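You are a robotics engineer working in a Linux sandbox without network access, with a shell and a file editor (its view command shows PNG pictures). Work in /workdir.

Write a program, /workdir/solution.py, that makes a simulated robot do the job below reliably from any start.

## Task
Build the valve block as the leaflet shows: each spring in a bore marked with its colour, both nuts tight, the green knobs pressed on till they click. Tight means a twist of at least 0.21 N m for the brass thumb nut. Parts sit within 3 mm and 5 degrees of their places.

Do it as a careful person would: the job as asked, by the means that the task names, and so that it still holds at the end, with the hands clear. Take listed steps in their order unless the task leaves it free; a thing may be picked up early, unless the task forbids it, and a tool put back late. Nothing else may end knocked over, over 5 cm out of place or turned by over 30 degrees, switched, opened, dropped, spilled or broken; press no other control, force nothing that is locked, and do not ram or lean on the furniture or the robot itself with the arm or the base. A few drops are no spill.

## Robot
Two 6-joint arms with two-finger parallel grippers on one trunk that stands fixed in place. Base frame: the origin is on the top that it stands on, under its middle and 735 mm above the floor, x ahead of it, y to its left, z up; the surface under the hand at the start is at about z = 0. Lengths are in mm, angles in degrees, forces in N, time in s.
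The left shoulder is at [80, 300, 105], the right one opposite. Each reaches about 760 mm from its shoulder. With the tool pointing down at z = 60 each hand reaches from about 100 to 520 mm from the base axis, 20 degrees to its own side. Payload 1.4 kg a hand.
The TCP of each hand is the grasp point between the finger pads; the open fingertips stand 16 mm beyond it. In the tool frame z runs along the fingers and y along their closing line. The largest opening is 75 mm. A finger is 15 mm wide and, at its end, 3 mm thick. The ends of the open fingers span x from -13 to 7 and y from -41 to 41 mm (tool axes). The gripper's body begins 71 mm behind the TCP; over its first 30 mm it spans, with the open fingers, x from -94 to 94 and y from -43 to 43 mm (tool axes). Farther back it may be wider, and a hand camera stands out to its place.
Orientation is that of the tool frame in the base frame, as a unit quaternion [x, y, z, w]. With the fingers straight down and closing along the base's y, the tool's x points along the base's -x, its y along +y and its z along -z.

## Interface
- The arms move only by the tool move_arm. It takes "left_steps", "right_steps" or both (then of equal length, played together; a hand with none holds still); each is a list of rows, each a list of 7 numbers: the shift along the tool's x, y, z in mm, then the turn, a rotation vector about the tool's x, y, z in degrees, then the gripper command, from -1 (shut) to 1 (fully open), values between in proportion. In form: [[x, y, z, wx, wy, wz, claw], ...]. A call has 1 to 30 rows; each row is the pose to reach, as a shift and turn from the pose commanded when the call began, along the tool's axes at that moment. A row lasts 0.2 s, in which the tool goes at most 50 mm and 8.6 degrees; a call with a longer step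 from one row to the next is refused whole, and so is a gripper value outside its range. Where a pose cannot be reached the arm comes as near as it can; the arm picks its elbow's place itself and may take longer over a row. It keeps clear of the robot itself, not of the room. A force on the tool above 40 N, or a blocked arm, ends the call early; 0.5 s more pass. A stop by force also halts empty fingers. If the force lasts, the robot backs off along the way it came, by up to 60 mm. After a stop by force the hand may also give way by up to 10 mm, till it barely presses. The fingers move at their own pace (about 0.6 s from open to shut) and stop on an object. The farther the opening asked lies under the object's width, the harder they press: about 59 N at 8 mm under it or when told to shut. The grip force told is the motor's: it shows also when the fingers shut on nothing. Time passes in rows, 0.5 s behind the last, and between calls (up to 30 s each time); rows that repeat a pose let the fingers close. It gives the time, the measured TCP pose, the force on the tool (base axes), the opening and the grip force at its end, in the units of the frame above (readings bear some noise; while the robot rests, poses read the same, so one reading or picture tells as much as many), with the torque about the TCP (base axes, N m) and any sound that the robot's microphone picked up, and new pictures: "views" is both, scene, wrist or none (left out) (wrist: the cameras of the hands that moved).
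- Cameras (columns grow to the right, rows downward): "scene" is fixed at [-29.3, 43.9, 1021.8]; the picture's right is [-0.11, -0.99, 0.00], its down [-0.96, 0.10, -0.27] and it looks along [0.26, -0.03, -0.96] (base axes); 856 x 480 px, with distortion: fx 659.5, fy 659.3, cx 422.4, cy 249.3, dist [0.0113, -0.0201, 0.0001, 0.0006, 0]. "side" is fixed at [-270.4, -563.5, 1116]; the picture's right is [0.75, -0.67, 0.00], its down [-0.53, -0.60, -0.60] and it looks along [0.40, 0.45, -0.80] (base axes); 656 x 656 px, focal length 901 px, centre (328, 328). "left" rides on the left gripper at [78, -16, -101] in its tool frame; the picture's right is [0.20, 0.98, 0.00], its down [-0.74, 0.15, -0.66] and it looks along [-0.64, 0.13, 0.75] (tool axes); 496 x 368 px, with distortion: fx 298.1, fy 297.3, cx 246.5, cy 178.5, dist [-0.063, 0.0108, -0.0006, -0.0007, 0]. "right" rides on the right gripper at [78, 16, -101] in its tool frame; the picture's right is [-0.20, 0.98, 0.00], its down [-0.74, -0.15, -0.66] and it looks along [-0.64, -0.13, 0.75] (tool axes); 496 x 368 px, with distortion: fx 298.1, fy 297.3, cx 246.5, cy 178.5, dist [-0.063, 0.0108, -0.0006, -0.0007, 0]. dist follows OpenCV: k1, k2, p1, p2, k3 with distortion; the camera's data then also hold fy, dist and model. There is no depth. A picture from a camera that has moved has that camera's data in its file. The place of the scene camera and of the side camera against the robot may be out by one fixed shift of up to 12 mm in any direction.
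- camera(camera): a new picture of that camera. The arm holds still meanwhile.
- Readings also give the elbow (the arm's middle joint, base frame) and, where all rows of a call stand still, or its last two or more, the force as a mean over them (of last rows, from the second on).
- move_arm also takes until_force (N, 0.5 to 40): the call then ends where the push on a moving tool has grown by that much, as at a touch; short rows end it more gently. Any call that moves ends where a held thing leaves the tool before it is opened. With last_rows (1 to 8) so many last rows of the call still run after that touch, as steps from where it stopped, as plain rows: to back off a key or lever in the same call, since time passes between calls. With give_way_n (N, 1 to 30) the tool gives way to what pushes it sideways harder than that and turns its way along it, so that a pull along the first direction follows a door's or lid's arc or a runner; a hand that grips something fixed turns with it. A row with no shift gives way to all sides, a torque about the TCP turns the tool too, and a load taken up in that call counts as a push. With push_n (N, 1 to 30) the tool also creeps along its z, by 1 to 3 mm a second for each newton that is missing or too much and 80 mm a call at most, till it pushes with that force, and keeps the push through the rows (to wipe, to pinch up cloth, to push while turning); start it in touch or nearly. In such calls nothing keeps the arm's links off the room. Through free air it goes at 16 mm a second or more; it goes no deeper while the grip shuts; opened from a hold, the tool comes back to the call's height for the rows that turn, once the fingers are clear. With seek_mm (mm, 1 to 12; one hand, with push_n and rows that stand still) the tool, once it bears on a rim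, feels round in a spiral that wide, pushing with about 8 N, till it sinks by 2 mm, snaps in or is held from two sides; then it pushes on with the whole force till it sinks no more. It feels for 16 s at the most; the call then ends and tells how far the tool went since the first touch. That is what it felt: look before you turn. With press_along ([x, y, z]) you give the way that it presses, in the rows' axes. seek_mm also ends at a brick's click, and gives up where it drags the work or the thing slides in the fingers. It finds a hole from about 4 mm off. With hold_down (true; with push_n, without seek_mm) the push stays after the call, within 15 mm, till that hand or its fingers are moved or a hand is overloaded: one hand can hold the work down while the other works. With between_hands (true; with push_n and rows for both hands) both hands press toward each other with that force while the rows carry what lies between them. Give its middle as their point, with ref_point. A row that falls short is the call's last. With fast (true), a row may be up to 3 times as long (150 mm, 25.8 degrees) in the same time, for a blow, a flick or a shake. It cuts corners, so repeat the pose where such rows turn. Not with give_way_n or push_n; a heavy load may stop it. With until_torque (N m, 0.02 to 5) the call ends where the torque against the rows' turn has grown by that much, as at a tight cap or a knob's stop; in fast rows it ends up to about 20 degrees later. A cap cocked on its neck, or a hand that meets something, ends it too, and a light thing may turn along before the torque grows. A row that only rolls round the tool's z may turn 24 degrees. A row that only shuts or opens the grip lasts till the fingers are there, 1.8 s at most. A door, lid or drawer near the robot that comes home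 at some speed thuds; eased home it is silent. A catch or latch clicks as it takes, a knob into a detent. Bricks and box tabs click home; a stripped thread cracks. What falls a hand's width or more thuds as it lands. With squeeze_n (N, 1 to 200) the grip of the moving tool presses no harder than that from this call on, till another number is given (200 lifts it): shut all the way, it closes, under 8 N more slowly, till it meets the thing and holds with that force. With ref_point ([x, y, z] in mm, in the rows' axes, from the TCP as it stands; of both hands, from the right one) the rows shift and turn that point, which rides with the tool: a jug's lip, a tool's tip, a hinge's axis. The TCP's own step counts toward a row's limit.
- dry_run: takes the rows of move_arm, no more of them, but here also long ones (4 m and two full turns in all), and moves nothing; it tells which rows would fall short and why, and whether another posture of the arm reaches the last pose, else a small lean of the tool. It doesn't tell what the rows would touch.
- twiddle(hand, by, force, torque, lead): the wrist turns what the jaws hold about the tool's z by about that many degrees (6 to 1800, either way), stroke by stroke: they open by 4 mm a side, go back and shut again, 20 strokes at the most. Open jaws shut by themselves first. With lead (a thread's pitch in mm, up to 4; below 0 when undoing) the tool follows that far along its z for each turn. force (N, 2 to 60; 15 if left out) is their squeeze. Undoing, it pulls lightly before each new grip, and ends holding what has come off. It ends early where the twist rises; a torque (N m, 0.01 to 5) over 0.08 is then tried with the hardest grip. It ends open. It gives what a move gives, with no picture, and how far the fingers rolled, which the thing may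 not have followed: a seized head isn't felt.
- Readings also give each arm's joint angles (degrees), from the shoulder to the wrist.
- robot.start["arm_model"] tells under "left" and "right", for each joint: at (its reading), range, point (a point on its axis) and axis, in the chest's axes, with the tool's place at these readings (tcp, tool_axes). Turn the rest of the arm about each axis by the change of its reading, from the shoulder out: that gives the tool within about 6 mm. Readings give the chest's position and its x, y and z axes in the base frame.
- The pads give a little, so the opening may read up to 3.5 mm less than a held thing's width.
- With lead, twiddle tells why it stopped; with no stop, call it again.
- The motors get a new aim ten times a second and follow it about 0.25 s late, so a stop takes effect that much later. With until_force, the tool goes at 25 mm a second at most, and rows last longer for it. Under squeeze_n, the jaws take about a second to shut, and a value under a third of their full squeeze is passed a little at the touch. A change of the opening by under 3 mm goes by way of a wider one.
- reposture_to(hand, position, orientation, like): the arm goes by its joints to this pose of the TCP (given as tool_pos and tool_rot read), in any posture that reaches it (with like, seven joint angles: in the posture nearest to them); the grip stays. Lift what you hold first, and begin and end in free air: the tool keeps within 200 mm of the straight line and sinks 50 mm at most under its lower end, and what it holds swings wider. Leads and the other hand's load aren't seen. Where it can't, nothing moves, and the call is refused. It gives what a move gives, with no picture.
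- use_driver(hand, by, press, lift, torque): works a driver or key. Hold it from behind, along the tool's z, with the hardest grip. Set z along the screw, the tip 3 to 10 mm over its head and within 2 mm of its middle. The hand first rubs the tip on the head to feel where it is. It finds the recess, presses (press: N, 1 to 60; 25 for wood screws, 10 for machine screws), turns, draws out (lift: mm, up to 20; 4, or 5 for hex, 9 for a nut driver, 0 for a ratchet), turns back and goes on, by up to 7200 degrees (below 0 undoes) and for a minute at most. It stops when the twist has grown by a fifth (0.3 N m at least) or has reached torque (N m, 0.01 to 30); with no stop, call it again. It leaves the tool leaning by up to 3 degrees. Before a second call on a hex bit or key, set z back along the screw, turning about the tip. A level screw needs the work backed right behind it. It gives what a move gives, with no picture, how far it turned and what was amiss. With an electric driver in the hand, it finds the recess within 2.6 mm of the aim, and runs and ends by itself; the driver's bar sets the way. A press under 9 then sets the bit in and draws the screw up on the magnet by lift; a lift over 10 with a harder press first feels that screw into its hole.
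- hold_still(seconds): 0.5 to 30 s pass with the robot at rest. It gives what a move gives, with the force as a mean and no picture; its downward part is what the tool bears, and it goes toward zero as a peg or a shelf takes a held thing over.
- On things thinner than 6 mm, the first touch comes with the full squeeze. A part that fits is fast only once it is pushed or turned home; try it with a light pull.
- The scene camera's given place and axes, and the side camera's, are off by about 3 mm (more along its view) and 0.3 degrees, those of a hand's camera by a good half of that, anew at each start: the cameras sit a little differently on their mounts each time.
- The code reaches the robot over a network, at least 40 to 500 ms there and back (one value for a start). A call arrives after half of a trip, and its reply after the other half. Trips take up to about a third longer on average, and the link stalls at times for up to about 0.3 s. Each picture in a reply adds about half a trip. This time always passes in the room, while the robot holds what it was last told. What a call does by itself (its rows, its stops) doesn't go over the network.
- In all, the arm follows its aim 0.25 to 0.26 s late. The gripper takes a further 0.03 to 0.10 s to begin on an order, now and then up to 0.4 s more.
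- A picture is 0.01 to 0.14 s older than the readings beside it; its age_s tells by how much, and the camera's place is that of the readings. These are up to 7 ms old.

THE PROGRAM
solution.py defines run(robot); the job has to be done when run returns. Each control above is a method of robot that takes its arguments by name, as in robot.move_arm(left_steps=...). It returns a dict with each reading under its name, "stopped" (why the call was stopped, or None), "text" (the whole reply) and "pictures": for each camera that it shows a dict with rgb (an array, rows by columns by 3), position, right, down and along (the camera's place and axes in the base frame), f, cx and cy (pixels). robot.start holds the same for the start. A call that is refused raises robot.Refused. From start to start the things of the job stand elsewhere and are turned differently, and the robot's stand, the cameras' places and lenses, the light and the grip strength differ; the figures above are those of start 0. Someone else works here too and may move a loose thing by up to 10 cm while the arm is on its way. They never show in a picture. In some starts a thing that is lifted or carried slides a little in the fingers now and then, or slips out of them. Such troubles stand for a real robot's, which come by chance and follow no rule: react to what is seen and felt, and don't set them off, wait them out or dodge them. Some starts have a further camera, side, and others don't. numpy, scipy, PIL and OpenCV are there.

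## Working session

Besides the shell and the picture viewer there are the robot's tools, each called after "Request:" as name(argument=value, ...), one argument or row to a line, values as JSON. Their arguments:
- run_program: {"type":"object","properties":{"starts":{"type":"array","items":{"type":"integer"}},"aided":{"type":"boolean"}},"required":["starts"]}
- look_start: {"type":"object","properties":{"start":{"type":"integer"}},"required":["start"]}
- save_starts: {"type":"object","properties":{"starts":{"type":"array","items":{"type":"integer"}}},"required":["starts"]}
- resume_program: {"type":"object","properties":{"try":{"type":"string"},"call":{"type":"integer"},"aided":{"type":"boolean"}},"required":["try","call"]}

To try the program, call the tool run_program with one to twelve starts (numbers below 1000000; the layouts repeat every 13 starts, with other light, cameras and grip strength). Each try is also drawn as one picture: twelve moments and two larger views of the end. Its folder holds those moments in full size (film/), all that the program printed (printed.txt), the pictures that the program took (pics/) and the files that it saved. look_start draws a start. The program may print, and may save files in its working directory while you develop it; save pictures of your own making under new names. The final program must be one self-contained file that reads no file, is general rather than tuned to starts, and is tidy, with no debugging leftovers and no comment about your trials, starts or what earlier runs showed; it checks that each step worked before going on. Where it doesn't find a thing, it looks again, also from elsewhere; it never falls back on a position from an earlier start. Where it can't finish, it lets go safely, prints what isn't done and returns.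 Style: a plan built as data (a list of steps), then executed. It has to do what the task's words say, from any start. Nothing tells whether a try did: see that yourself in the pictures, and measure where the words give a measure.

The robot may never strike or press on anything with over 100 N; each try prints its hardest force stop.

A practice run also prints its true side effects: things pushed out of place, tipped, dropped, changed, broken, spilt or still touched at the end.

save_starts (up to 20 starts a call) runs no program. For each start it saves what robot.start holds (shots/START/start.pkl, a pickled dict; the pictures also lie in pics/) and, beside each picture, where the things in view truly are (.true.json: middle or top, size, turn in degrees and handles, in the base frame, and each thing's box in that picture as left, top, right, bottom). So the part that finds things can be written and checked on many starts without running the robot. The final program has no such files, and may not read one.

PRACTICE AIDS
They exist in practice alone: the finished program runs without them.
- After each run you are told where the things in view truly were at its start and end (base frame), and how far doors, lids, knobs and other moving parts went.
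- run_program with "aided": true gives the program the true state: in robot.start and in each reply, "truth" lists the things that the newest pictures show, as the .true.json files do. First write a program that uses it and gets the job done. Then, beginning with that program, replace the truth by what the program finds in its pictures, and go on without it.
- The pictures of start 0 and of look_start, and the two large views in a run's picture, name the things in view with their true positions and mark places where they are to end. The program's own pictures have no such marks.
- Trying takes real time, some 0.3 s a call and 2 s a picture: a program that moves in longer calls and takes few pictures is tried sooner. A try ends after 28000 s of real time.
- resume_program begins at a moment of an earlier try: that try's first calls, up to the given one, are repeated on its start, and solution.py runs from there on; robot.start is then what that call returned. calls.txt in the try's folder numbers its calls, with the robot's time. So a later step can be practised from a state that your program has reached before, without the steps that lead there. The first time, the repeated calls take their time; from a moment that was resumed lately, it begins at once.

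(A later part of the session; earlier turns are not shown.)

```bash
cd /workdir && cat src/a_geom.py src/b_view.py src/c_space.py
```

```text
import copy
import math

import cv2
import numpy as np
from scipy import ndimage
from scipy.spatial.transform import Rotation

HANDS = ("left", "right")
UP = np.array([0.0, 0.0, 1.0])
DOWN = np.diag([-1.0, 1.0, -1.0])


# ---------------------------------------------------------------- geometry

def rot(vec):
    return cv2.Rodrigues(np.asarray(vec, float))[0]


def rot_vec(R):
    return Rotation.from_matrix(R).as_rotvec()


def rot_x(a):
    c, s = math.cos(a), math.sin(a)
    return np.array([[1, 0, 0], [0, c, -s], [0, s, c]])


def rot_y(a):
    c, s = math.cos(a), math.sin(a)
    return np.array([[c, 0, s], [0, 1, 0], [-s, 0, c]])


def rot_z(a):
    c, s = math.cos(a), math.sin(a)
    return np.array([[c, -s, 0], [s, c, 0], [0, 0, 1]])


def frame(R=np.eye(3), p=(0, 0, 0)):
    F = np.eye(4)
    F[:3, :3], F[:3, 3] = R, p
    return F


def shift(x=0.0, y=0.0, z=0.0):
    return frame(p=(x, y, z))


def inv(F):
    return frame(F[:3, :3].T, -F[:3, :3].T @ F[:3, 3])


def apply(F, points):
    return np.asarray(points, float) @ F[:3, :3].T + F[:3, 3]


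def unit(v):
    return v / np.maximum(np.linalg.norm(v, axis=-1, keepdims=True), 1e-12)


def norm(v):
    return float(np.linalg.norm(v))


def wrap(a):
    return (a + math.pi) % (2 * math.pi) - math.pi


def nudge(F, x):
    """F moved by x[:3] and turned by x[3:] about its own origin, both in the outer axes."""
    return frame(rot(x[3:6]) @ F[:3, :3], F[:3, 3] + x[:3])


def gap(A, B):
    """The nudge that takes A to B."""
    return np.r_[B[:3, 3] - A[:3, 3], rot_vec(B[:3, :3] @ A[:3, :3].T)]


def yaw_of(F):
    return math.atan2(F[1, 0], F[0, 0])


def tilt_of(F):
    return math.acos(min(1.0, abs(F[2, 2])))


def tool_down(p, yaw, pitch=0.0):
    """The tool at p, its camera looking toward yaw, its fingers leaning that way by pitch."""
    return frame(rot_z(yaw) @ rot_y(-pitch) @ DOWN, p)


# ---------------------------------------------------------------- kinematics

SIDE = {"left": 1.0, "right": -1.0}
UPPER_ARM, FOREARM, WRIST_DROP = 264.0, (245.0, 60.0), 74.0
WRIST_IN_TOOL = np.array([-44.0, 0.0, -166.25])
JOINT_LOW = np.radians([-148, -88, -88, -88, -88, -118])
JOINT_HIGH = np.radians([148, 118, 85, 88, 88, 118])
JOINT_YIELD = np.radians([0, 0.43, 0.1, 1.5, 1.5, 0]) / 300


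def arm_base(hand):
    return np.array([60.0, 300.0 * SIDE[hand], 105.0])


def read_joints(hand, angles):
    a, s = angles, SIDE[hand]
    return np.radians([-s * a[0], a[1], a[3] - 90, a[4] - 90, s * (a[5] - 90), s * a[6]]) + [0, 0, 0, math.pi / 2, 0, 0]


def chain(hand, q):
    """The tool's pose, and a point on each joint's axis with that axis."""
    R0 = rot_z(q[0])
    R1, R2, R3 = R0 @ rot_y(q[1]), R0 @ rot_y(q[1] + q[2]), R0 @ rot_y(q[1] + q[2] + q[3] - math.pi / 2)
    R4 = R3 @ rot_x(q[4])
    R5 = R4 @ rot_z(q[5]) @ DOWN
    p0 = arm_base(hand)
    p1 = p0 + 20.0 * R0[:, 0]
    p2 = p1 + UPPER_ARM * R1[:, 2]
    p3 = p2 + FOREARM[0] * R2[:, 0] + FOREARM[1] * R2[:, 2]
    p4 = p3 - WRIST_DROP * R3[:, 2]
    side = R0[:, 1]
    return (frame(R5, p4 - R5 @ WRIST_IN_TOOL), np.array([p0, p1, p2, p3, p4, p4]),
            np.array([UP, side, side, side, R3[:, 0], R4[:, 2]]))


def forward(hand, q):
    return chain(hand, q)[0]


def jacobian(hand, q):
    F, points, axes = chain(hand, q)
    return np.hstack([np.cross(axes, F[:3, 3] - points), axes]).T


def inverse(hand, F):
    """Joint angles for a tool pose, elbow up, or None where the arm is too short."""
    w = apply(F, WRIST_IN_TOOL) - arm_base(hand)
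    q0 = math.atan2(w[1], w[0])
    M = rot_z(-q0) @ F[:3, :3] @ DOWN
    q4 = math.asin(max(-1.0, min(1.0, -M[1, 2])))
    pitch, q5 = math.atan2(M[0, 2], M[2, 2]), math.atan2(M[1, 0], M[1, 1])
    r = math.hypot(w[0], w[1]) - 20.0 + WRIST_DROP * math.sin(pitch)
    z = w[2] + WRIST_DROP * math.cos(pitch)
    fore, d = math.hypot(*FOREARM), math.hypot(r, z)
    c = (d * d - UPPER_ARM ** 2 - fore ** 2) / (2 * UPPER_ARM * fore)
    if abs(c) > 0.995:
        return None
    bend = math.acos(c)
    q1 = math.atan2(r, z) - math.atan2(fore * math.sin(bend), UPPER_ARM + fore * c)
    q2 = bend - math.atan2(*FOREARM)
    return np.array([q0, q1, q2, pitch - q1 - q2 + math.pi / 2, q4, q5])


def flex(q):
    """How far the joints yield to the arm's own weight, unseen by the motors."""
    hand = -157 * math.sin(q[1] + q[2] + q[3] - math.pi / 2) - 22 * math.cos(q[5])
    fore = hand + FOREARM[0] * math.cos(q[1] + q[2]) + FOREARM[1] * math.sin(q[1] + q[2])
    sideways = -83 * math.sin(q[4]) + 22 * math.sin(q[5])
    return JOINT_YIELD * (0, fore + UPPER_ARM * math.sin(q[1]), fore, hand, sideways, 0)


def joint_margin(q):
    return -1.0 if q is None else float(min((q - JOINT_LOW).min(), (JOINT_HIGH - q).min()))


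def read_pose(reply, hand):
    return frame(Rotation.from_quat(reply[hand + "_tool_rot"]).as_matrix(), reply[hand + "_tool_pos"])
# ---------------------------------------------------------------- pictures

class View:
    """A picture with its lens; pose is the camera's place in the base frame."""

    def __init__(self, picture, pose=None):
        self.rgb = np.asarray(picture["rgb"], np.float32)
        self.f = np.array([picture["f"], picture.get("fy", picture["f"])], float)
        self.c = np.array([picture["cx"], picture["cy"]], float)
        self.dist = np.array(picture.get("dist", np.zeros(5)), float)
        self.size = np.array(self.rgb.shape[1::-1])
        self.free = np.ones(self.rgb.shape[:2], np.float32)
        if pose is None:
            axes = np.array([picture["right"], picture["down"], picture["along"]], float).T
            pose = frame(Rotation.from_matrix(axes).as_matrix(), picture["position"])
        self.pose = pose
        self.cache = {}

    def pixels(self, P):
        """Pixels of points given in the camera's own frame."""
        z = np.maximum(P[..., 2], 1.0)
        x, y = np.clip(P[..., 0] / z, -1.6, 1.6), np.clip(P[..., 1] / z, -1.6, 1.6)
        k1, k2, p1, p2, k3 = self.dist
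        r2 = x * x + y * y
        g = 1 + r2 * (k1 + r2 * (k2 + r2 * k3))
        u = x * g + 2 * p1 * x * y + p2 * (r2 + 2 * x * x)
        v = y * g + p1 * (r2 + 2 * y * y) + 2 * p2 * x * y
        return np.stack([u, v], -1) * self.f + self.c

    def project(self, P):
        return self.pixels(apply(inv(self.pose), P))

    def own_rays(self, uv):
        K = np.array([[self.f[0], 0, self.c[0]], [0, self.f[1], self.c[1]], [0, 0, 1]])
        xy = cv2.undistortPoints(np.asarray(uv, float).reshape(-1, 1, 2), K, self.dist)[:, 0]
        return unit(np.c_[xy, np.ones(len(xy))]).reshape(np.shape(uv)[:-1] + (3,))

    def rays(self, uv):
        return self.own_rays(uv) @ self.pose[:3, :3].T

    def on_plane(self, uv, z):
        d, o = self.rays(uv), self.pose[:3, 3]
        return o + d * ((z - o[2]) / np.minimum(d[..., 2:], -1e-3))

    def sees(self, uv):
        return sample(self.free, uv, 0.0) > 0.99

    def hide(self, points):
        """Takes what lies behind these points for unseen."""
        P = apply(inv(self.pose), points)
        hull = cv2.convexHull(np.round(self.pixels(P[P[:, 2] > 15])).astype(np.int32))
        cv2.fillConvexPoly(self.free, hull, 0.0)
        cv2.polylines(self.free, [hull], True, 0.0, 7)

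    def masked(self, free):
        view = copy.copy(self)
        view.free = free
        return view

    def balance(self, gain):
        """Evens out the colour cast by the grey gripper and the exposure by the bench's wood; where little wood
        shows, gain is kept. Gives the gain."""
        w, h = self.size
        grey = self.rgb[int(0.82 * h):, int(0.32 * w):int(0.68 * w)].reshape(-1, 3)
        grey = grey[grey[:, 1] >= np.median(grey[:, 1])].mean(0) + 0.1
        self.rgb = self.rgb * (grey[1] / grey).astype(np.float32)
        seen = self.rgb[::3, ::3][self.free[::3, ::3] > 0] + 1
        wood = (np.abs(seen / seen[:, 1:2] - WOOD / WOOD[1]) < 0.06).all(1) & (seen[:, 1] > 60)
        if wood.mean() > 0.15:
            gain = float(WOOD[1] / np.median(seen[wood, 1]))
        self.rgb = self.rgb * gain
        return gain

    def channel(self, name):
        if name not in self.cache:
            self.cache[name] = CHANNELS[name](self).astype(np.float32)
        return self.cache[name]


def sample(image, uv, outside=None):
    uv = np.asarray(uv, np.float32)
    flat = uv.reshape(-1, 2)
    if not len(flat):
        return np.zeros(uv.shape[:-1] + image.shape[2:], np.float32)
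    pad = -len(flat) % 512
    grid = np.vstack([flat, np.zeros((pad, 2), np.float32)]).reshape(-1, 512, 2)
    border = cv2.BORDER_REPLICATE if outside is None else cv2.BORDER_CONSTANT
    out = cv2.remap(image, grid, None, cv2.INTER_LINEAR, borderMode=border, borderValue=outside or 0.0)
    return out.reshape((-1,) + image.shape[2:])[:len(flat)].reshape(uv.shape[:-1] + image.shape[2:])


def _mix(view, weights):
    return view.rgb @ np.array(weights, np.float32)


def _share(view, weights):
    return _mix(view, weights) / (view.rgb.sum(2) + 20.0)


def _tinted(view, red, blue, green):
    """1 where the ratios of red and of blue to green, and green itself, lie within these bounds."""
    r, g, b = cv2.split(cv2.GaussianBlur(view.rgb, (0, 0), 1.0))
    return (r > red[0] * g) & (r < red[1] * g) & (b > blue[0] * g) & (b < blue[1] * g) & (g > green[0]) & (g < green[1])


WOOD = np.array([161.5, 140.0, 106.0])
CHANNELS = {
    "light": lambda v: _mix(v, (0.33, 0.34, 0.33)),
    "red": lambda v: _mix(v, (1, -0.6, -0.4)),
    "green": lambda v: _mix(v, (-1, 1, 0)),
    "blue": lambda v: _mix(v, (-0.8, -0.2, 1)),
    "brass": lambda v: _mix(v, (-0.2, 1, -1)),
    "redness": lambda v: _share(v, (1, -1.5, 0.5)),
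    "greenness": lambda v: _share(v, (-1, 1, 0)),
    "blueness": lambda v: np.minimum(_share(v, (-1, 0, 1)), _share(v, (0, -1.5, 1.5))),
    "brassness": lambda v: _share(v, (-0.25, 1.25, -1)) - 2 * np.maximum(_share(v, (-1, 1, 0)), 0),
    "warmth": lambda v: 300 * _share(v, (1, 0, -1)),
    "sheen": lambda v: 60 * np.log(v.rgb[..., 2] + 10),
    "wood": lambda v: _tinted(v, (1.09, 1.22), (0.68, 0.82), (35, 235)),
    "cork": lambda v: _tinted(v, (1.27, 1.62), (0.5, 0.76), (25, 200)),
    "orange": lambda v: _tinted(v, (1.62, 2.3), (0.55, 0.82), (30, 160)),
    "steel": lambda v: _tinted(v, (0.9, 1.07), (0.88, 1.15), (85, 500)),
}


def blobs(mask, least, most=1e9):
    n, labels, stats, centres = cv2.connectedComponentsWithStats(mask.astype(np.uint8), connectivity=4)
    return [(centres[k], stats[k, 4], labels == k) for k in range(1, n) if least <= stats[k, 4] <= most]


# ---------------------------------------------------------------- fitting outlines to edges

DARK_LINE = 2


class Outline:
    """Points on a thing's edges: at, out (the way across the edge), face (normal of the face that must be
    turned to the camera), the channel to look in, and whether it rises (1) or falls (-1) going out, does
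    either (0), or has a DARK_LINE there."""

    def __init__(self, parts=()):
        self.parts = list(parts)

    def add(self, at, out, channel, sign, face=UP, weight=1.0):
        at = np.asarray(at, float).reshape(-1, 3)
        self.parts.append((at, np.broadcast_to(out, at.shape), np.broadcast_to(face, at.shape), channel, sign, weight))
        return self

    def line(self, a, b, out, n, *args, **kwargs):
        t = (np.arange(n)[:, None] + 0.5) / n
        return self.add(np.array(a) * (1 - t) + np.array(b) * t, np.array(out, float), *args, **kwargs)

    def circle(self, centre, radius, n, *args, **kwargs):
        return self.add(np.array(centre) + radius * ring(n), ring(n), *args, **kwargs)

    def cylinder(self, eye, low, high, radius, channel, sign=-1, ends=(True, True), weight=1.0):
        """The silhouette of a cylinder about the z axis, as seen from eye."""
        flat = eye * (1, 1, 0)
        toward, limit = unit(flat), radius / max(norm(flat), 1e-6)
        for s in (1, -1) if limit < 1 else ():
            out = limit * toward + s * math.sqrt(1 - limit ** 2) * np.cross(UP, toward)
            self.line(radius * out + low * UP, radius * out + high * UP, out, int((high - low) / 2.5) + 2, channel, sign,
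                      unit(flat - radius * out), weight)
        around = ring(int(3 * radius) + 6)
        for z, way, wanted in zip((low, high), (-1, 1), ends):
            facing = (eye[2] - z) * way > 0
            rim = around[(around @ toward < limit) == facing]
            if wanted and len(rim):
                self.add(radius * rim + z * UP, rim, channel, sign, UP * np.sign(eye[2] - z), weight)
        return self

    def patch(self, centre, u, v, nu, nv, *args, **kwargs):
        c, u, v = (np.array(a, float) for a in (centre, u, v))
        for s in (1, -1):
            self.line(c + s * v - 0.88 * u, c + s * v + 0.88 * u, unit(s * v), nu, *args, **kwargs)
            self.line(c + s * u - 0.7 * v, c + s * u + 0.7 * v, unit(s * u), nv, *args, **kwargs)
        return self


def ring(n):
    a = 2 * math.pi * (np.arange(n) + 0.5) / n
    return np.c_[np.cos(a), np.sin(a), np.zeros(n)]


def match_edges(view, outline, F, reach, least=3.0):
    """For the outline at F (camera frame): its points, and the edge found near each with normal and weight."""
    at, out, face = (np.vstack([p[k] for p in outline.parts]) for k in range(3))
    count = [len(p[0]) for p in outline.parts]
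    names, sign, weight = (np.repeat([p[k] for p in outline.parts], count) for k in (3, 4, 5))
    P, R = apply(F, at), F[:3, :3]
    uv = view.pixels(P)
    along = view.pixels(P + 0.1 * np.cross(face, out) @ R.T) - uv
    normal = unit(along[:, ::-1] * (1, -1))
    normal *= np.sign(((view.pixels(P + 0.1 * out @ R.T) - uv) * normal).sum(1, keepdims=True))
    keep = ((face @ R.T * unit(P)).sum(1) < -0.12) & (P[:, 2] > 20)
    keep &= view.sees(uv + 2 * normal) & view.sees(uv - 2 * normal)
    at, uv, normal, names, sign, weight = (a[keep] for a in (at, uv, normal, names, sign, weight))
    steps = np.arange(-reach - 1.5, reach + 1.51, 0.5)
    line = uv[:, None] + steps[:, None] * normal[:, None]
    side = 0.7 * normal[:, None, ::-1] * (1, -1)
    profile = np.zeros(line.shape[:2], np.float32)
    for name in set(names):
        m = names == name
        profile[m] = sum(sample(view.channel(name), line[m] + s * side[m]) for s in (-1, 0, 1)) / 3
    slope = (profile[:, 4:] - profile[:, :-4] + profile[:, 3:-1] - profile[:, 1:-3]) / 3
    groove = np.minimum(profile[:, 4:], profile[:, :-4]) - profile[:, 2:-2]
    groove = 2 * groove + (profile[:, 4:] + profile[:, :-4]) / 2 - profile[:, 2:-2]
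    slope = np.select([sign[:, None] == 0, sign[:, None] == DARK_LINE], [np.abs(slope), groove], slope * sign[:, None])
    slope = slope * view.sees(line[:, 2:-2])
    steps = steps[2:-2]
    peak = (slope[:, 1:-1] >= slope[:, :-2]) & (slope[:, 1:-1] > slope[:, 2:])
    k = np.argmax(slope[:, 1:-1] * peak * (1 - 0.5 * (steps[1:-1] / reach) ** 2), 1) + 1
    i = np.arange(len(k))
    a, b, c = slope[i, k - 1], slope[i, k], slope[i, k + 1]
    offset = steps[k] + 0.25 * (a - c) / np.minimum(a - 2 * b + c, -1e-6)
    found = peak[i, k - 1] & (b > least)
    return at, uv + np.clip(offset, -reach, reach)[:, None] * normal, normal, weight * found * np.minimum(1.0, b / (3 * least))


class Fit:
    """A fitted pose in the base frame, the share and count of seen points that lie on edges, and what the edges tell."""

    def __init__(self, pose, share, count, info):
        self.pose, self.share, self.count, self.info = pose, share, count, info


def fit_outline(views, outline, start, spread, reaches=(6, 4, 2.5, 2), prior=None, noise=0.8):
    """Moves the outline from start onto the edges in one or more pictures; spread is how far from the prior it may
    be (six standard deviations, or a covariance). outline may be a function of the camera's place in its frame."""
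    views = views if isinstance(views, list) else [views]
    prior = start if prior is None else prior
    spread = np.asarray(spread, float)
    stiff = np.diag(spread ** -2.0) if spread.ndim == 1 else np.linalg.inv(spread)
    F = start
    for reach in reaches:
        shapes = [outline(apply(inv(F), view.pose[:3, 3])) if callable(outline) else outline for view in views]
        matches = [match_edges(view, shape, inv(view.pose) @ F, reach) for view, shape in zip(views, shapes)]
        weight = np.concatenate([m[3] for m in matches])
        if (weight > 0).sum() < 4:
            return Fit(F, 0.0, 0, np.zeros((6, 6)))
        for scale in (0.6 * reach, 0.35 * reach, 0.25 * reach):
            miss, J = (np.concatenate(a) for a in zip(*[edge_misses(view, F, *m[:3]) for view, m in zip(views, matches)]))
            w = weight / (1 + (miss / scale) ** 2) ** 2 / noise ** 2
            info = J.T @ (J * w[:, None])
            F = nudge(F, np.linalg.solve(info + stiff, J.T @ (w * miss) - stiff @ gap(prior, F)))
    good = (weight > 0) & (np.abs(miss) < 0.8)
    return Fit(F, float(good.mean()), int(good.sum()), info)


def edge_misses(view, F, at, uv, normal):
    """How far each point lies from its edge, in pixels, and how that changes with a nudge of F."""
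    to_camera, arm = inv(view.pose), at @ F[:3, :3].T
    P = apply(to_camera, arm + F[:3, 3])
    here = view.pixels(P)
    J = np.stack([((view.pixels(P + 0.01 * e) - here) * normal).sum(1) for e in to_camera[:3, :3].T], 1) / 0.01
    return ((uv - here) * normal).sum(1), np.hstack([J, np.cross(arm, J)])


def fit_points(view, points, uv, start, spread, weight=1.0):
    """The pose near start at which a thing's points fall on the pixels uv."""
    F, stiff = start, np.diag(np.asarray(spread, float) ** -2.0)
    for _ in range(3):
        arm = points @ F[:3, :3].T
        here = view.project(arm + F[:3, 3])
        J = np.stack([view.project(arm + F[:3, 3] + 0.01 * e) - here for e in np.eye(3)], 2) / 0.01
        J = np.concatenate([J, np.cross(arm[:, None], J)], 2).reshape(-1, 6)
        F = nudge(F, np.linalg.solve(weight * J.T @ J + stiff, weight * J.T @ (uv - here).ravel() - stiff @ gap(start, F)))
    return F
# ---------------------------------------------------------------- room to move

def solid(F, hx, hy, hz, round_by=0.0):
    """A box about F with half sizes hx, hy, hz, grown in its x-y plane by round_by (so also a cylinder)."""
    return np.r_[F[:3, :3].ravel(), F[:3, 3], hx, hy, hz, round_by]


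def rod(a, b, radius):
    a, b = np.asarray(a, float), np.asarray(b, float)
    return solid(frame(axes_along(b - a), (a + b) / 2), 0, 0, norm(b - a) / 2, radius)


def axes_along(z):
    z = unit(np.asarray(z, float))
    x = unit(np.cross((0.0, 1.0, 0.0) if abs(z[1]) < 0.9 else (1.0, 0.0, 0.0), z))
    return np.array([x, np.cross(z, x), z]).T


def distances(points, solids):
    """Signed distance of each point from the nearest solid."""
    if not len(solids):
        return np.full(len(points), 1e3)
    S = np.asarray(solids)
    local = np.abs((points[None] - S[:, None, 9:12]) @ S[:, :9].reshape(-1, 3, 3)) - S[:, None, 12:15]
    x, y, z = local[..., 0], local[..., 1], local[..., 2]
    flat = np.hypot(np.maximum(x, 0), np.maximum(y, 0)) + np.minimum(np.maximum(x, y), 0) - S[:, 15:]
    return (np.hypot(np.maximum(flat, 0), np.maximum(z, 0)) + np.minimum(np.maximum(flat, z), 0)).min(0)


def near_solids(solids, centre, reach):
    S = np.asarray(solids).reshape(-1, 16)
    return S[np.linalg.norm(S[:, 9:12] - centre, axis=1) - np.linalg.norm(S[:, 12:15], axis=1) - S[:, 15] < reach]


FULL_OPENING = 75.0
FINGERTIP = np.array([0.0, 0.0, 16.0])
# A finger's cross sections in the tool frame: z, front x, back x, thickness.
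FINGER = np.array([(16, 6, -7, 3), (9, 7, -13, 4), (0, 7, -19, 5), (-11, 7, -25, 6.8), (-20, 7, -30, 10.5),
                   (-31, 7, -36, 15), (-42, 8, -44, 19.5), (-53, 8, -60, 24), (-62, 9, -94, 24)], float)
FINGER_POINTS = np.array([(x, y, z) for z, front, back, thick in FINGER for y in (0.0, thick)
                          for x in np.linspace(front, back, int((front - back) / 9) + 2)])
HAND_BODY = np.array([(x, y, -81, 10) for x in np.linspace(2, -84, 6) for y in np.linspace(-34, 34, 5)], float)
MAST = [rod((0, 0, 0), (0, 0, 100), 58), rod((0, -4, 100), (-220, -8, 700), 30)]


def hand_balls(hand, width):
    """Balls (x, y, z, radius) in the tool frame that stand for the fingers, the gripper's body and the camera."""
    one = FINGER_POINTS + (0, width / 2, 0)
    points = np.vstack([one, one * (1, -1, 1)])
    y = -16 * SIDE[hand]
    return np.vstack([np.c_[points, np.zeros(len(points))], HAND_BODY,
                      [(86, y, -110, 19), (50, y / 2, -112, 9), (-44, 0, -110, 36), (-80, 0, -92, 20)]])


def link_balls(hand, q):
    """Balls in the base frame for the wrist and the forearm."""
    _, p, axes = chain(hand, q)
    along = [p[2] + (p[3] - p[2]) * t for t in (0.0, 0.35, 0.7, 1.0)]
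    return np.c_[np.array(along + [p[4], p[4] + 68 * axes[4]]), (50, 42, 42, 45, 40, 46)]


def own_solids(hand, q):
    _, p, _ = chain(hand, q)
    return [rod(p[0] * (1, 1, 0), p[0] + (0, 0, 35), 52), rod(p[1], p[2], 38)]


def arm_solids(hand, q):
    F, p, axes = chain(hand, q)
    return [own_solids(hand, q)[0], rod(p[1], p[2] + 40 * unit(p[2] - p[1]), 75), rod(p[2], p[3], 80),
            rod(p[3], p[4] + 80 * axes[4], 75), solid(F @ shift(0, 0, -80), 120, 85, 120)]


def gripper_mask(view, mount, width, margin=4, behind=-45.0):
    """1 where the hand's camera looks past its own gripper, of whose fingers all counts from x = behind on."""
    mask = np.zeros(view.rgb.shape[:2], np.uint8)
    to_camera = inv(mount)
    pieces = [[(x, y, z) for x in (11, -60) for y in (-46, 46) for z in (-61, -100)]]
    for s in (1, -1):
        for a, b in zip(FINGER[:-1], FINGER[1:]):
            pieces.append([(x, s * (width / 2 + y), z) for z, front, back, thick in (a, b)
                           for x in (front, max(back + 3, behind)) for y in (0, thick - 0.5)])
    for piece in pieces:
        uv = view.pixels(apply(to_camera, piece))
        cv2.fillConvexPoly(mask, cv2.convexHull(np.round(uv).astype(np.int32)), 1)
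    return 1.0 - cv2.dilate(mask, cv2.getStructuringElement(cv2.MORPH_ELLIPSE, (2 * margin + 1,) * 2)).astype(np.float32)


def finger_outline(width, eye):
    """The open fingers' silhouette in the tool frame, as seen from eye."""
    outline = Outline()
    edges = (((6.5, 2.55, 14), (7, 5.7, -6), 10, 1), ((7, 6.55, -12), (7, 20.7, -46), 16, 1), ((-13, -0.15, 8), (-42, 0.15, -40), 20, -1))
    for s in (1, -1):
        for a, b, n, way in edges:
            a, b = ((np.array(p) + (0, width / 2, 0)) * (1, s, 1) for p in (a, b))
            out = unit(np.cross(b - a, eye - a))
            face = unit(np.cross(out, b - a))
            outline.line(a, b, out * np.sign(out[1] * s * way), n, "light", 1, face * np.sign(face @ (eye - a)))
        outline.add((6, s * (width / 2 + 1.2), 15.2), UP, "light", 1, np.array([1.0, 0.0, 0.0]), 5.0)
    return outline
```

```bash
cd /workdir && cat src/d_arm.py src/e_block.py src/f_calibrate.py
```

```text
# ---------------------------------------------------------------- one arm

FRICTION_BAND = np.radians([0.22, 0.55, 0.48, 0.3, 0.33, 0.35])
JOINT_STIFFNESS = np.array([80.0, 80.0, 80.0, 10.0, 10.0, 10.0]) * 1000


class Trouble(Exception):
    """A step did not work."""


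class Arm:
    """Keeps the commanded pose and maps between true poses and what the motors read."""

    def __init__(self, robot, hand):
        self.robot, self.hand = robot, hand
        self.offset, self.stand = np.zeros(6), frame()
        self.first_mount = self.mount = self.find_mount(robot.start)
        self.command = read_pose(robot.start, hand)
        self.lead, self.sag = np.zeros(6), np.zeros(6)
        self.opening = FULL_OPENING
        self.gain = 1.0
        self.held, self.grip = None, None
        self.take_readings(robot.start)

    def find_mount(self, reply):
        """The camera's true place in the tool frame, from how the open fingers show in its picture."""
        picture = reply["pictures"][self.hand]
        given = inv(read_pose(reply, self.hand)) @ View(picture).pose
        fit = fit_outline(View(picture, given), lambda eye: finger_outline(reply[self.hand + "_width"], eye), frame(),
                          (3, 3, 3, 0.002, 0.002, 0.002), (10, 7, 4, 2.5, 2))
        return inv(fit.pose) @ given if fit.share > 0.5 else given

    def take_readings(self, reply):
        pose, angles = read_pose(reply, self.hand), read_joints(self.hand, reply[self.hand + "_joint angles"])
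        pose[:3, :3] = rot(0.6 * gap(pose, forward(self.hand, angles))[3:]) @ pose[:3, :3]
        q = inverse(self.hand, pose)
        self.read = angles if q is None else angles + wrap(q - angles)
        self.width = reply[self.hand + "_width"]
        self.reply = reply

    @property
    def q(self):
        return self.read + self.offset

    @property
    def pose(self):
        return self.pose_at(self.q)

    def pose_at(self, q):
        return self.stand @ forward(self.hand, q + flex(q))

    def solve(self, F, margin=0.025):
        """True joint angles for a true pose, or None if the joints don't allow it."""
        q = inverse(self.hand, inv(self.stand) @ F)
        return q - flex(q) if q is not None and joint_margin(q - flex(q) - self.offset) > margin else None

    def line(self, goal, step=15.0, start=None):
        """Joint angles along the straight way to a pose."""
        start = self.pose if start is None else start
        d = gap(start, goal)
        n = int(max(norm(d[:3]) / step, norm(d[3:]) / (step * 0.004))) + 1
        path = [self.solve(nudge(start, d * k / n), 0.0) for k in range(1, n + 1)]
        return None if any(q is None for q in path) else path

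    def sweep(self, goal, start=None, pace=1.0):
        """Joint angles along the joints' own way to a posture, eased at both ends."""
        start = self.q if start is None else start
        poses = [forward(self.hand, start + (goal - start) * t) for t in np.linspace(0, 1, 9)]
        steps = np.array([gap(a, b) for a, b in zip(poses, poses[1:])])
        size = 8 / pace * max(np.linalg.norm(steps[:, :3], axis=1).max() / 36, np.linalg.norm(steps[:, 3:], axis=1).max() / 0.105)
        shares = np.ones(int(size) + 1) if size < 1.5 else np.r_[0.5, np.ones(int(size)), 0.5]
        return [start + (goal - start) * t for t in np.cumsum(shares) / shares.sum()]

    def balls(self, width=None, part=None, grip=None):
        """The hand, and the part that it holds or would hold, as balls in the tool frame."""
        part, grip = (self.held, self.grip) if part is None else (part, grip)
        balls = hand_balls(self.hand, max(self.width, self.opening) if width is None else width)
        if part is None:
            return balls
        load = part.balls()
        return np.vstack([balls, np.c_[apply(grip, load[:, :3]), load[:, 3]]])

    def aim(self, q, push=0.0):
        """What to tell the motors so that the soft, rubbing joints go to q and press down by push."""
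        spring = jacobian(self.hand, q)[2] * ((self.held.weight if self.held else 0.0) - push) / JOINT_STIFFNESS
        aim = q - self.offset + self.sag + FRICTION_BAND * self.lead + spring
        return forward(self.hand, np.clip(aim, JOINT_LOW + 0.002, JOINT_HIGH - 0.002))

    def aims(self, path, push):
        out, last = [], self.q
        for q, force in zip(path, np.broadcast_to(push, len(path))):
            self.lead = np.clip(self.lead + (q - last) / 0.002, -1, 1)
            out.append(self.aim(q, force))
            last = q
        return out

    def play(self, poses, look=False, **options):
        """Sends poses as the motors are to read them; gives the last reply."""
        rows, last = [], self.command
        for pose in poses:
            d = gap(last, pose)
            n = int(max(norm(d[:3]) / 47, norm(d[3:]) / 0.14)) + 1
            rows += [nudge(last, d * k / n) for k in range(1, n + 1)]
            last = pose
        claw = 2 * self.opening / FULL_OPENING - 1
        while rows:
            n = 1
            while n < min(30, len(rows)) and norm(gap(self.command, rows[n])[3:]) < 2.6:
                n += 1
            part, rows = rows[:n], rows[n:]
            steps = [inv(self.command) @ pose for pose in part]
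            steps = [[float(a) for a in (*D[:3, 3], *np.degrees(rot_vec(D[:3, :3])), claw)] for D in steps]
            views = "wrist" if look and not rows else "none"
            reply = self.robot.move_arm(**{self.hand + "_steps": steps}, views=views, **options)
            self.take_readings(reply)
            self.command = part[-1]
            if reply["stopped"] or "out of reach" in reply["text"]:
                self.regain_command()
                raise Trouble("the %s arm was stopped: %s" % (self.hand, reply["stopped"] or "out of reach"))
        return self.reply

    def regain_command(self):
        """After the robot has moved by itself, sets its commanded pose to where the tool stands."""
        self.command, self.lead = forward(self.hand, self.read), np.zeros(6)
        try:
            self.take_readings(self.robot.reposture_to(
                hand=self.hand, position=[float(a) for a in self.command[:3, 3]],
                orientation=[float(a) for a in Rotation.from_matrix(self.command[:3, :3]).as_quat()]))
        except self.robot.Refused:
            pass

    def follow(self, path, push=0.0, look=False, rest=False, **options):
        """Moves along a path of true joint angles. With rest, the motors end without strain; with look, gives the
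        picture at the end."""
        if path is None:
            raise Trouble("the %s arm cannot go that way" % self.hand)
        aims = self.aims(path, push)
        if look or rest:
            self.lead = np.zeros(6)
            aims += [aims[-1], self.aim(path[-1])]
        reply = self.play(aims, look, **options)
        return self.view(reply["pictures"][self.hand]) if look else None

    def reach(self, *goals, step=7.0, look=False):
        """Goes straight from goal to goal through free air, and learns from its miss how the joints sag."""
        path, start = [], self.pose
        for goal in goals:
            leg = self.line(goal, step, start)
            if leg is None:
                raise Trouble("the %s arm cannot go that way" % self.hand)
            path, start = path + leg, goal
        view = self.follow(path, look=look, rest=True)
        self.sag = np.clip(self.sag + 0.3 * np.clip(path[-1] - self.q, -0.005, 0.005), -0.008, 0.008)
        return view

    def centre(self, goal, point, lever=0.0, within=0.6):
        """Small turns of the wrist alone bring a point of the tool (and, by that lever, its heading) over its goal."""
        for _ in range(3):
            miss = np.r_[(apply(goal, point) - apply(self.pose, point))[:2], gap(self.pose, goal)[5]]
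            if norm(miss * (1, 1, lever)) < within:
                break
            J = jacobian(self.hand, self.q)[:, 3:]
            J[:3] += np.cross(J[3:].T, self.pose[:3, :3] @ point).T
            turn = np.r_[0, 0, 0, np.clip(np.linalg.solve(J[[0, 1, 5]], miss * (1, 1, lever > 0)), -0.02, 0.02)]
            self.follow([self.q + turn], rest=True)

    def grasp(self, squeeze):
        self.opening = 0.0
        self.play([self.command], squeeze_n=float(squeeze))

    def open(self, width):
        self.opening = min(width, FULL_OPENING)
        self.play([self.command])

    def look(self):
        reply = self.robot.camera(camera=self.hand)
        return self.view(reply["pictures"][self.hand])

    def view(self, picture):
        view = View(picture, self.pose @ self.mount)
        view.arm, view.read = self, self.read
        view.free = gripper_mask(view, self.mount, self.width)
        if self.held:
            view.hide(apply(self.pose @ self.grip, self.held.balls()[:, :3]))
        self.gain = view.balance(self.gain)
        return view
# ---------------------------------------------------------------- the valve body
# Its frame lies in the middle of its top face, x along the row of bores, z up.

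BODY_HEIGHT = 50.0
HALF_LENGTH, HALF_WIDTH = 116.0, 25.0
BORES = (np.arange(4) - 1.5) * 38.0
STUDS, STUD_HEIGHT = (-100.0, 100.0), 30.0
TOP_MARKS = np.array([(x, y, 0.0) for x in BORES for y in (-19.5, 19.5)])
ACROSS = np.array([0.0, 1.0, 0.0])


def plate_edges(outline, z, channel, sign, weight=1.0):
    for s in (1, -1):
        outline.line((-112, s * HALF_WIDTH, z), (112, s * HALF_WIDTH, z), (0, s, 0), 28, channel, sign, weight=weight)
        outline.line((s * HALF_LENGTH, -22, z), (s * HALF_LENGTH, 22, z), (s, 0, 0), 10, channel, sign, weight=weight)
    return outline


def body_outline(colours, covered=False):
    outline = Outline()
    for x, colour in zip(BORES, colours):
        for s in (1, -1):
            outline.patch((x, s * 25.1, -10), (12, 0, 0), (0, 0, 6.2), 8, 4, colour, -1, face=s * ACROSS)
            if not covered:
                outline.patch((x, s * 19.5, 0), (12, 0, 0), (0, 3.5, 0), 8, 3, colour, -1)
    return outline


def coloured_spots(view):
    spots = [(centre, "red") for centre, _, _ in blobs(view.channel("redness") * view.free > 0.22, 14, 4000)]
    return spots + [(centre, "blue") for centre, _, _ in blobs(view.channel("blueness") * view.free > 0.14, 14, 4000)]


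def search_body(view):
    """Looks for the two rows of colour marks anywhere in a picture; gives the body's fit and its bores' colours."""
    spots = coloured_spots(view)
    if len(spots) < 8:
        return None
    uv, names = np.array([s[0] for s in spots]), np.array([s[1] for s in spots])
    flat = view.on_plane(uv, BODY_HEIGHT)[:, :2] @ (1, 1j)
    model, found = TOP_MARKS[:, :2] @ (1, 1j), {}
    for i, j in zip(*np.nonzero((np.abs(np.abs(flat[:, None] - flat) - 39) < 12) & (names[:, None] == names))):
        expected = flat[i] + (model - model[2]) * (flat[j] - flat[i]) / 39j
        for _ in range(3):
            apart = np.abs(expected[:, None] - flat)
            pick, close = apart.argmin(1), apart.min(1) < 13
            if close.sum() < 5:
                break
            basis = np.c_[TOP_MARKS[:, :2], np.ones(8)]
            expected = basis @ np.linalg.lstsq(basis[close], flat[pick[close]], rcond=None)[0]
        if close.all() and len(set(pick)) == 8 and (names[pick[::2]] == names[pick[1::2]]).all():
            found[tuple(pick)] = None
    best = None
    for pick in map(list, found):
        middle, along = flat[pick].mean(), flat[pick[6:]].sum() - flat[pick[:2]].sum()
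        start = frame(rot_z(np.angle(along)), (middle.real, middle.imag, BODY_HEIGHT))
        start = fit_points(view, TOP_MARKS, uv[pick], start, (60, 60, 60, 0.2, 0.2, 0.3))
        colours = [str(name) for name in names[pick[::2]]]
        fit = fit_outline(view, body_outline(colours), start, (30, 30, 30, 0.15, 0.15, 0.2), (3, 2.5, 2))
        if fit.count > 120 and tilt_of(fit.pose) < 0.4 and (best is None or fit.count > best[0].count):
            best = fit, colours
    return best
# ---------------------------------------------------------------- calibrating the arms on what they see
# An arm's errors: six joint offsets, the shift (3) and tilt (2) of its stand, and the shift and turn of its camera.

JOINT_PLAY = np.radians([0.1, 0.06, 0.06, 0.08, 0.08, 0.25])
ARM_DOUBT = np.r_[np.radians([1.2, 1, 1.2, 4, 2, 4]), 1.5, 2, 1.5, np.radians([0.9, 1.2]), 0.35, 0.35, 0.35, np.radians([0.25] * 3)]
ERRORS = len(ARM_DOUBT)
STANDS_DIFFER = math.radians(0.5)


class Sighting:
    """A thing that stands level, as fitted in one picture; kept in the camera's frame."""

    def __init__(self, view, thing, fit):
        R = np.kron(np.eye(2), view.pose[:3, :3])
        self.view, self.thing, self.seen = view, thing, inv(view.pose) @ fit.pose
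        self.doubt = np.linalg.inv(R.T @ fit.info @ R + np.diag([1e-4] * 3 + [0.1] * 3))


def arm_effects(arm, read, point):
    """How a thing at point seems to move with each of the arm's errors."""
    F, points, axes = chain(arm.hand, read + arm.offset)
    R, point, level = F[:3, :3].T, apply(inv(arm.stand), point), np.eye(2, 3)
    return np.vstack([np.hstack([np.cross(axes, point - points), axes]), np.eye(3, 6), np.hstack([np.cross(level, point), level]),
                      np.hstack([R, 0 * R]), np.hstack([np.cross(R, point - apply(F, arm.mount[:3, 3])), R])]).T


def replace_view(view):
    view.pose = view.arm.pose_at(view.read + view.arm.offset) @ view.arm.mount


def arms_prior(arms):
    """Readings are about right in place, though not in angle, where the hand hangs straight ahead of its shoulder;
    and the two stands lean about alike."""
    W = np.zeros((2 * ERRORS, 2 * ERRORS))
    for k, arm in enumerate(arms.values()):
        home = tool_down(arm_base(arm.hand) + (320, 0, 0), 0.0)
        A = np.eye(ERRORS)
        A[6:9, :11] = arm_effects(arm, inverse(arm.hand, home) - arm.offset, home[:3, 3])[:3, :11]
        W[k * ERRORS:(k + 1) * ERRORS, k * ERRORS:(k + 1) * ERRORS] = A.T * ARM_DOUBT ** -2.0 @ A
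    apart = (np.eye(2, 2 * ERRORS, 9) - np.eye(2, 2 * ERRORS, ERRORS + 9)) / STANDS_DIFFER
    W += apart.T @ apart
    return W, -W @ np.concatenate([np.r_[a.offset, gap(frame(), a.stand)[:5], gap(a.first_mount, a.mount)] for a in arms.values()])


def calibrate(arms, sightings):
    """Adjusts the arms' errors and the things' places until all sightings agree."""
    things = list(dict.fromkeys(s.thing for s in sightings))
    own, size = 2 * ERRORS, 2 * ERRORS + 3 * len(things)
    for turn in range(10):
        H, g = 1e-5 * np.eye(size), np.zeros(size)
        H[:own, :own], g[:own] = arms_prior(arms)
        for s in sightings:
            replace_view(s.view)
            seen, R = s.view.pose @ s.seen, np.kron(np.eye(2), s.view.pose[:3, :3])
            effects = arm_effects(s.view.arm, s.view.read, seen[:3, 3])
            W = np.linalg.inv(R @ s.doubt @ R.T + effects[:, :6] * JOINT_PLAY ** 2 @ effects[:, :6].T
                              + np.diag([0.05] * 3 + [1e-6] * 3))
            miss, J = gap(seen, s.thing.pose), np.zeros((6, size))
            k, n = ERRORS * HANDS.index(s.view.arm.hand), own + 3 * things.index(s.thing)
            J[:, k:k + ERRORS], J[[0, 1, 5], [n, n + 1, n + 2]] = effects, -1
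            if turn > 3:
                W = W / (1 + miss @ W @ miss / 12)
            H, g = H + J.T @ W @ J, g + J.T @ W @ miss
        x = np.linalg.solve(H, g)
        for arm, change in zip(arms.values(), x[:own].reshape(2, ERRORS)):
            arm.offset, arm.mount = arm.offset + change[:6], nudge(arm.mount, change[11:])
            arm.stand = nudge(arm.stand, np.r_[change[6:11], 0])
        for thing, change in zip(things, x[own:].reshape(-1, 3)):
            thing.pose = nudge(thing.pose, np.r_[change[:2], 0, 0, 0, change[2]])
```

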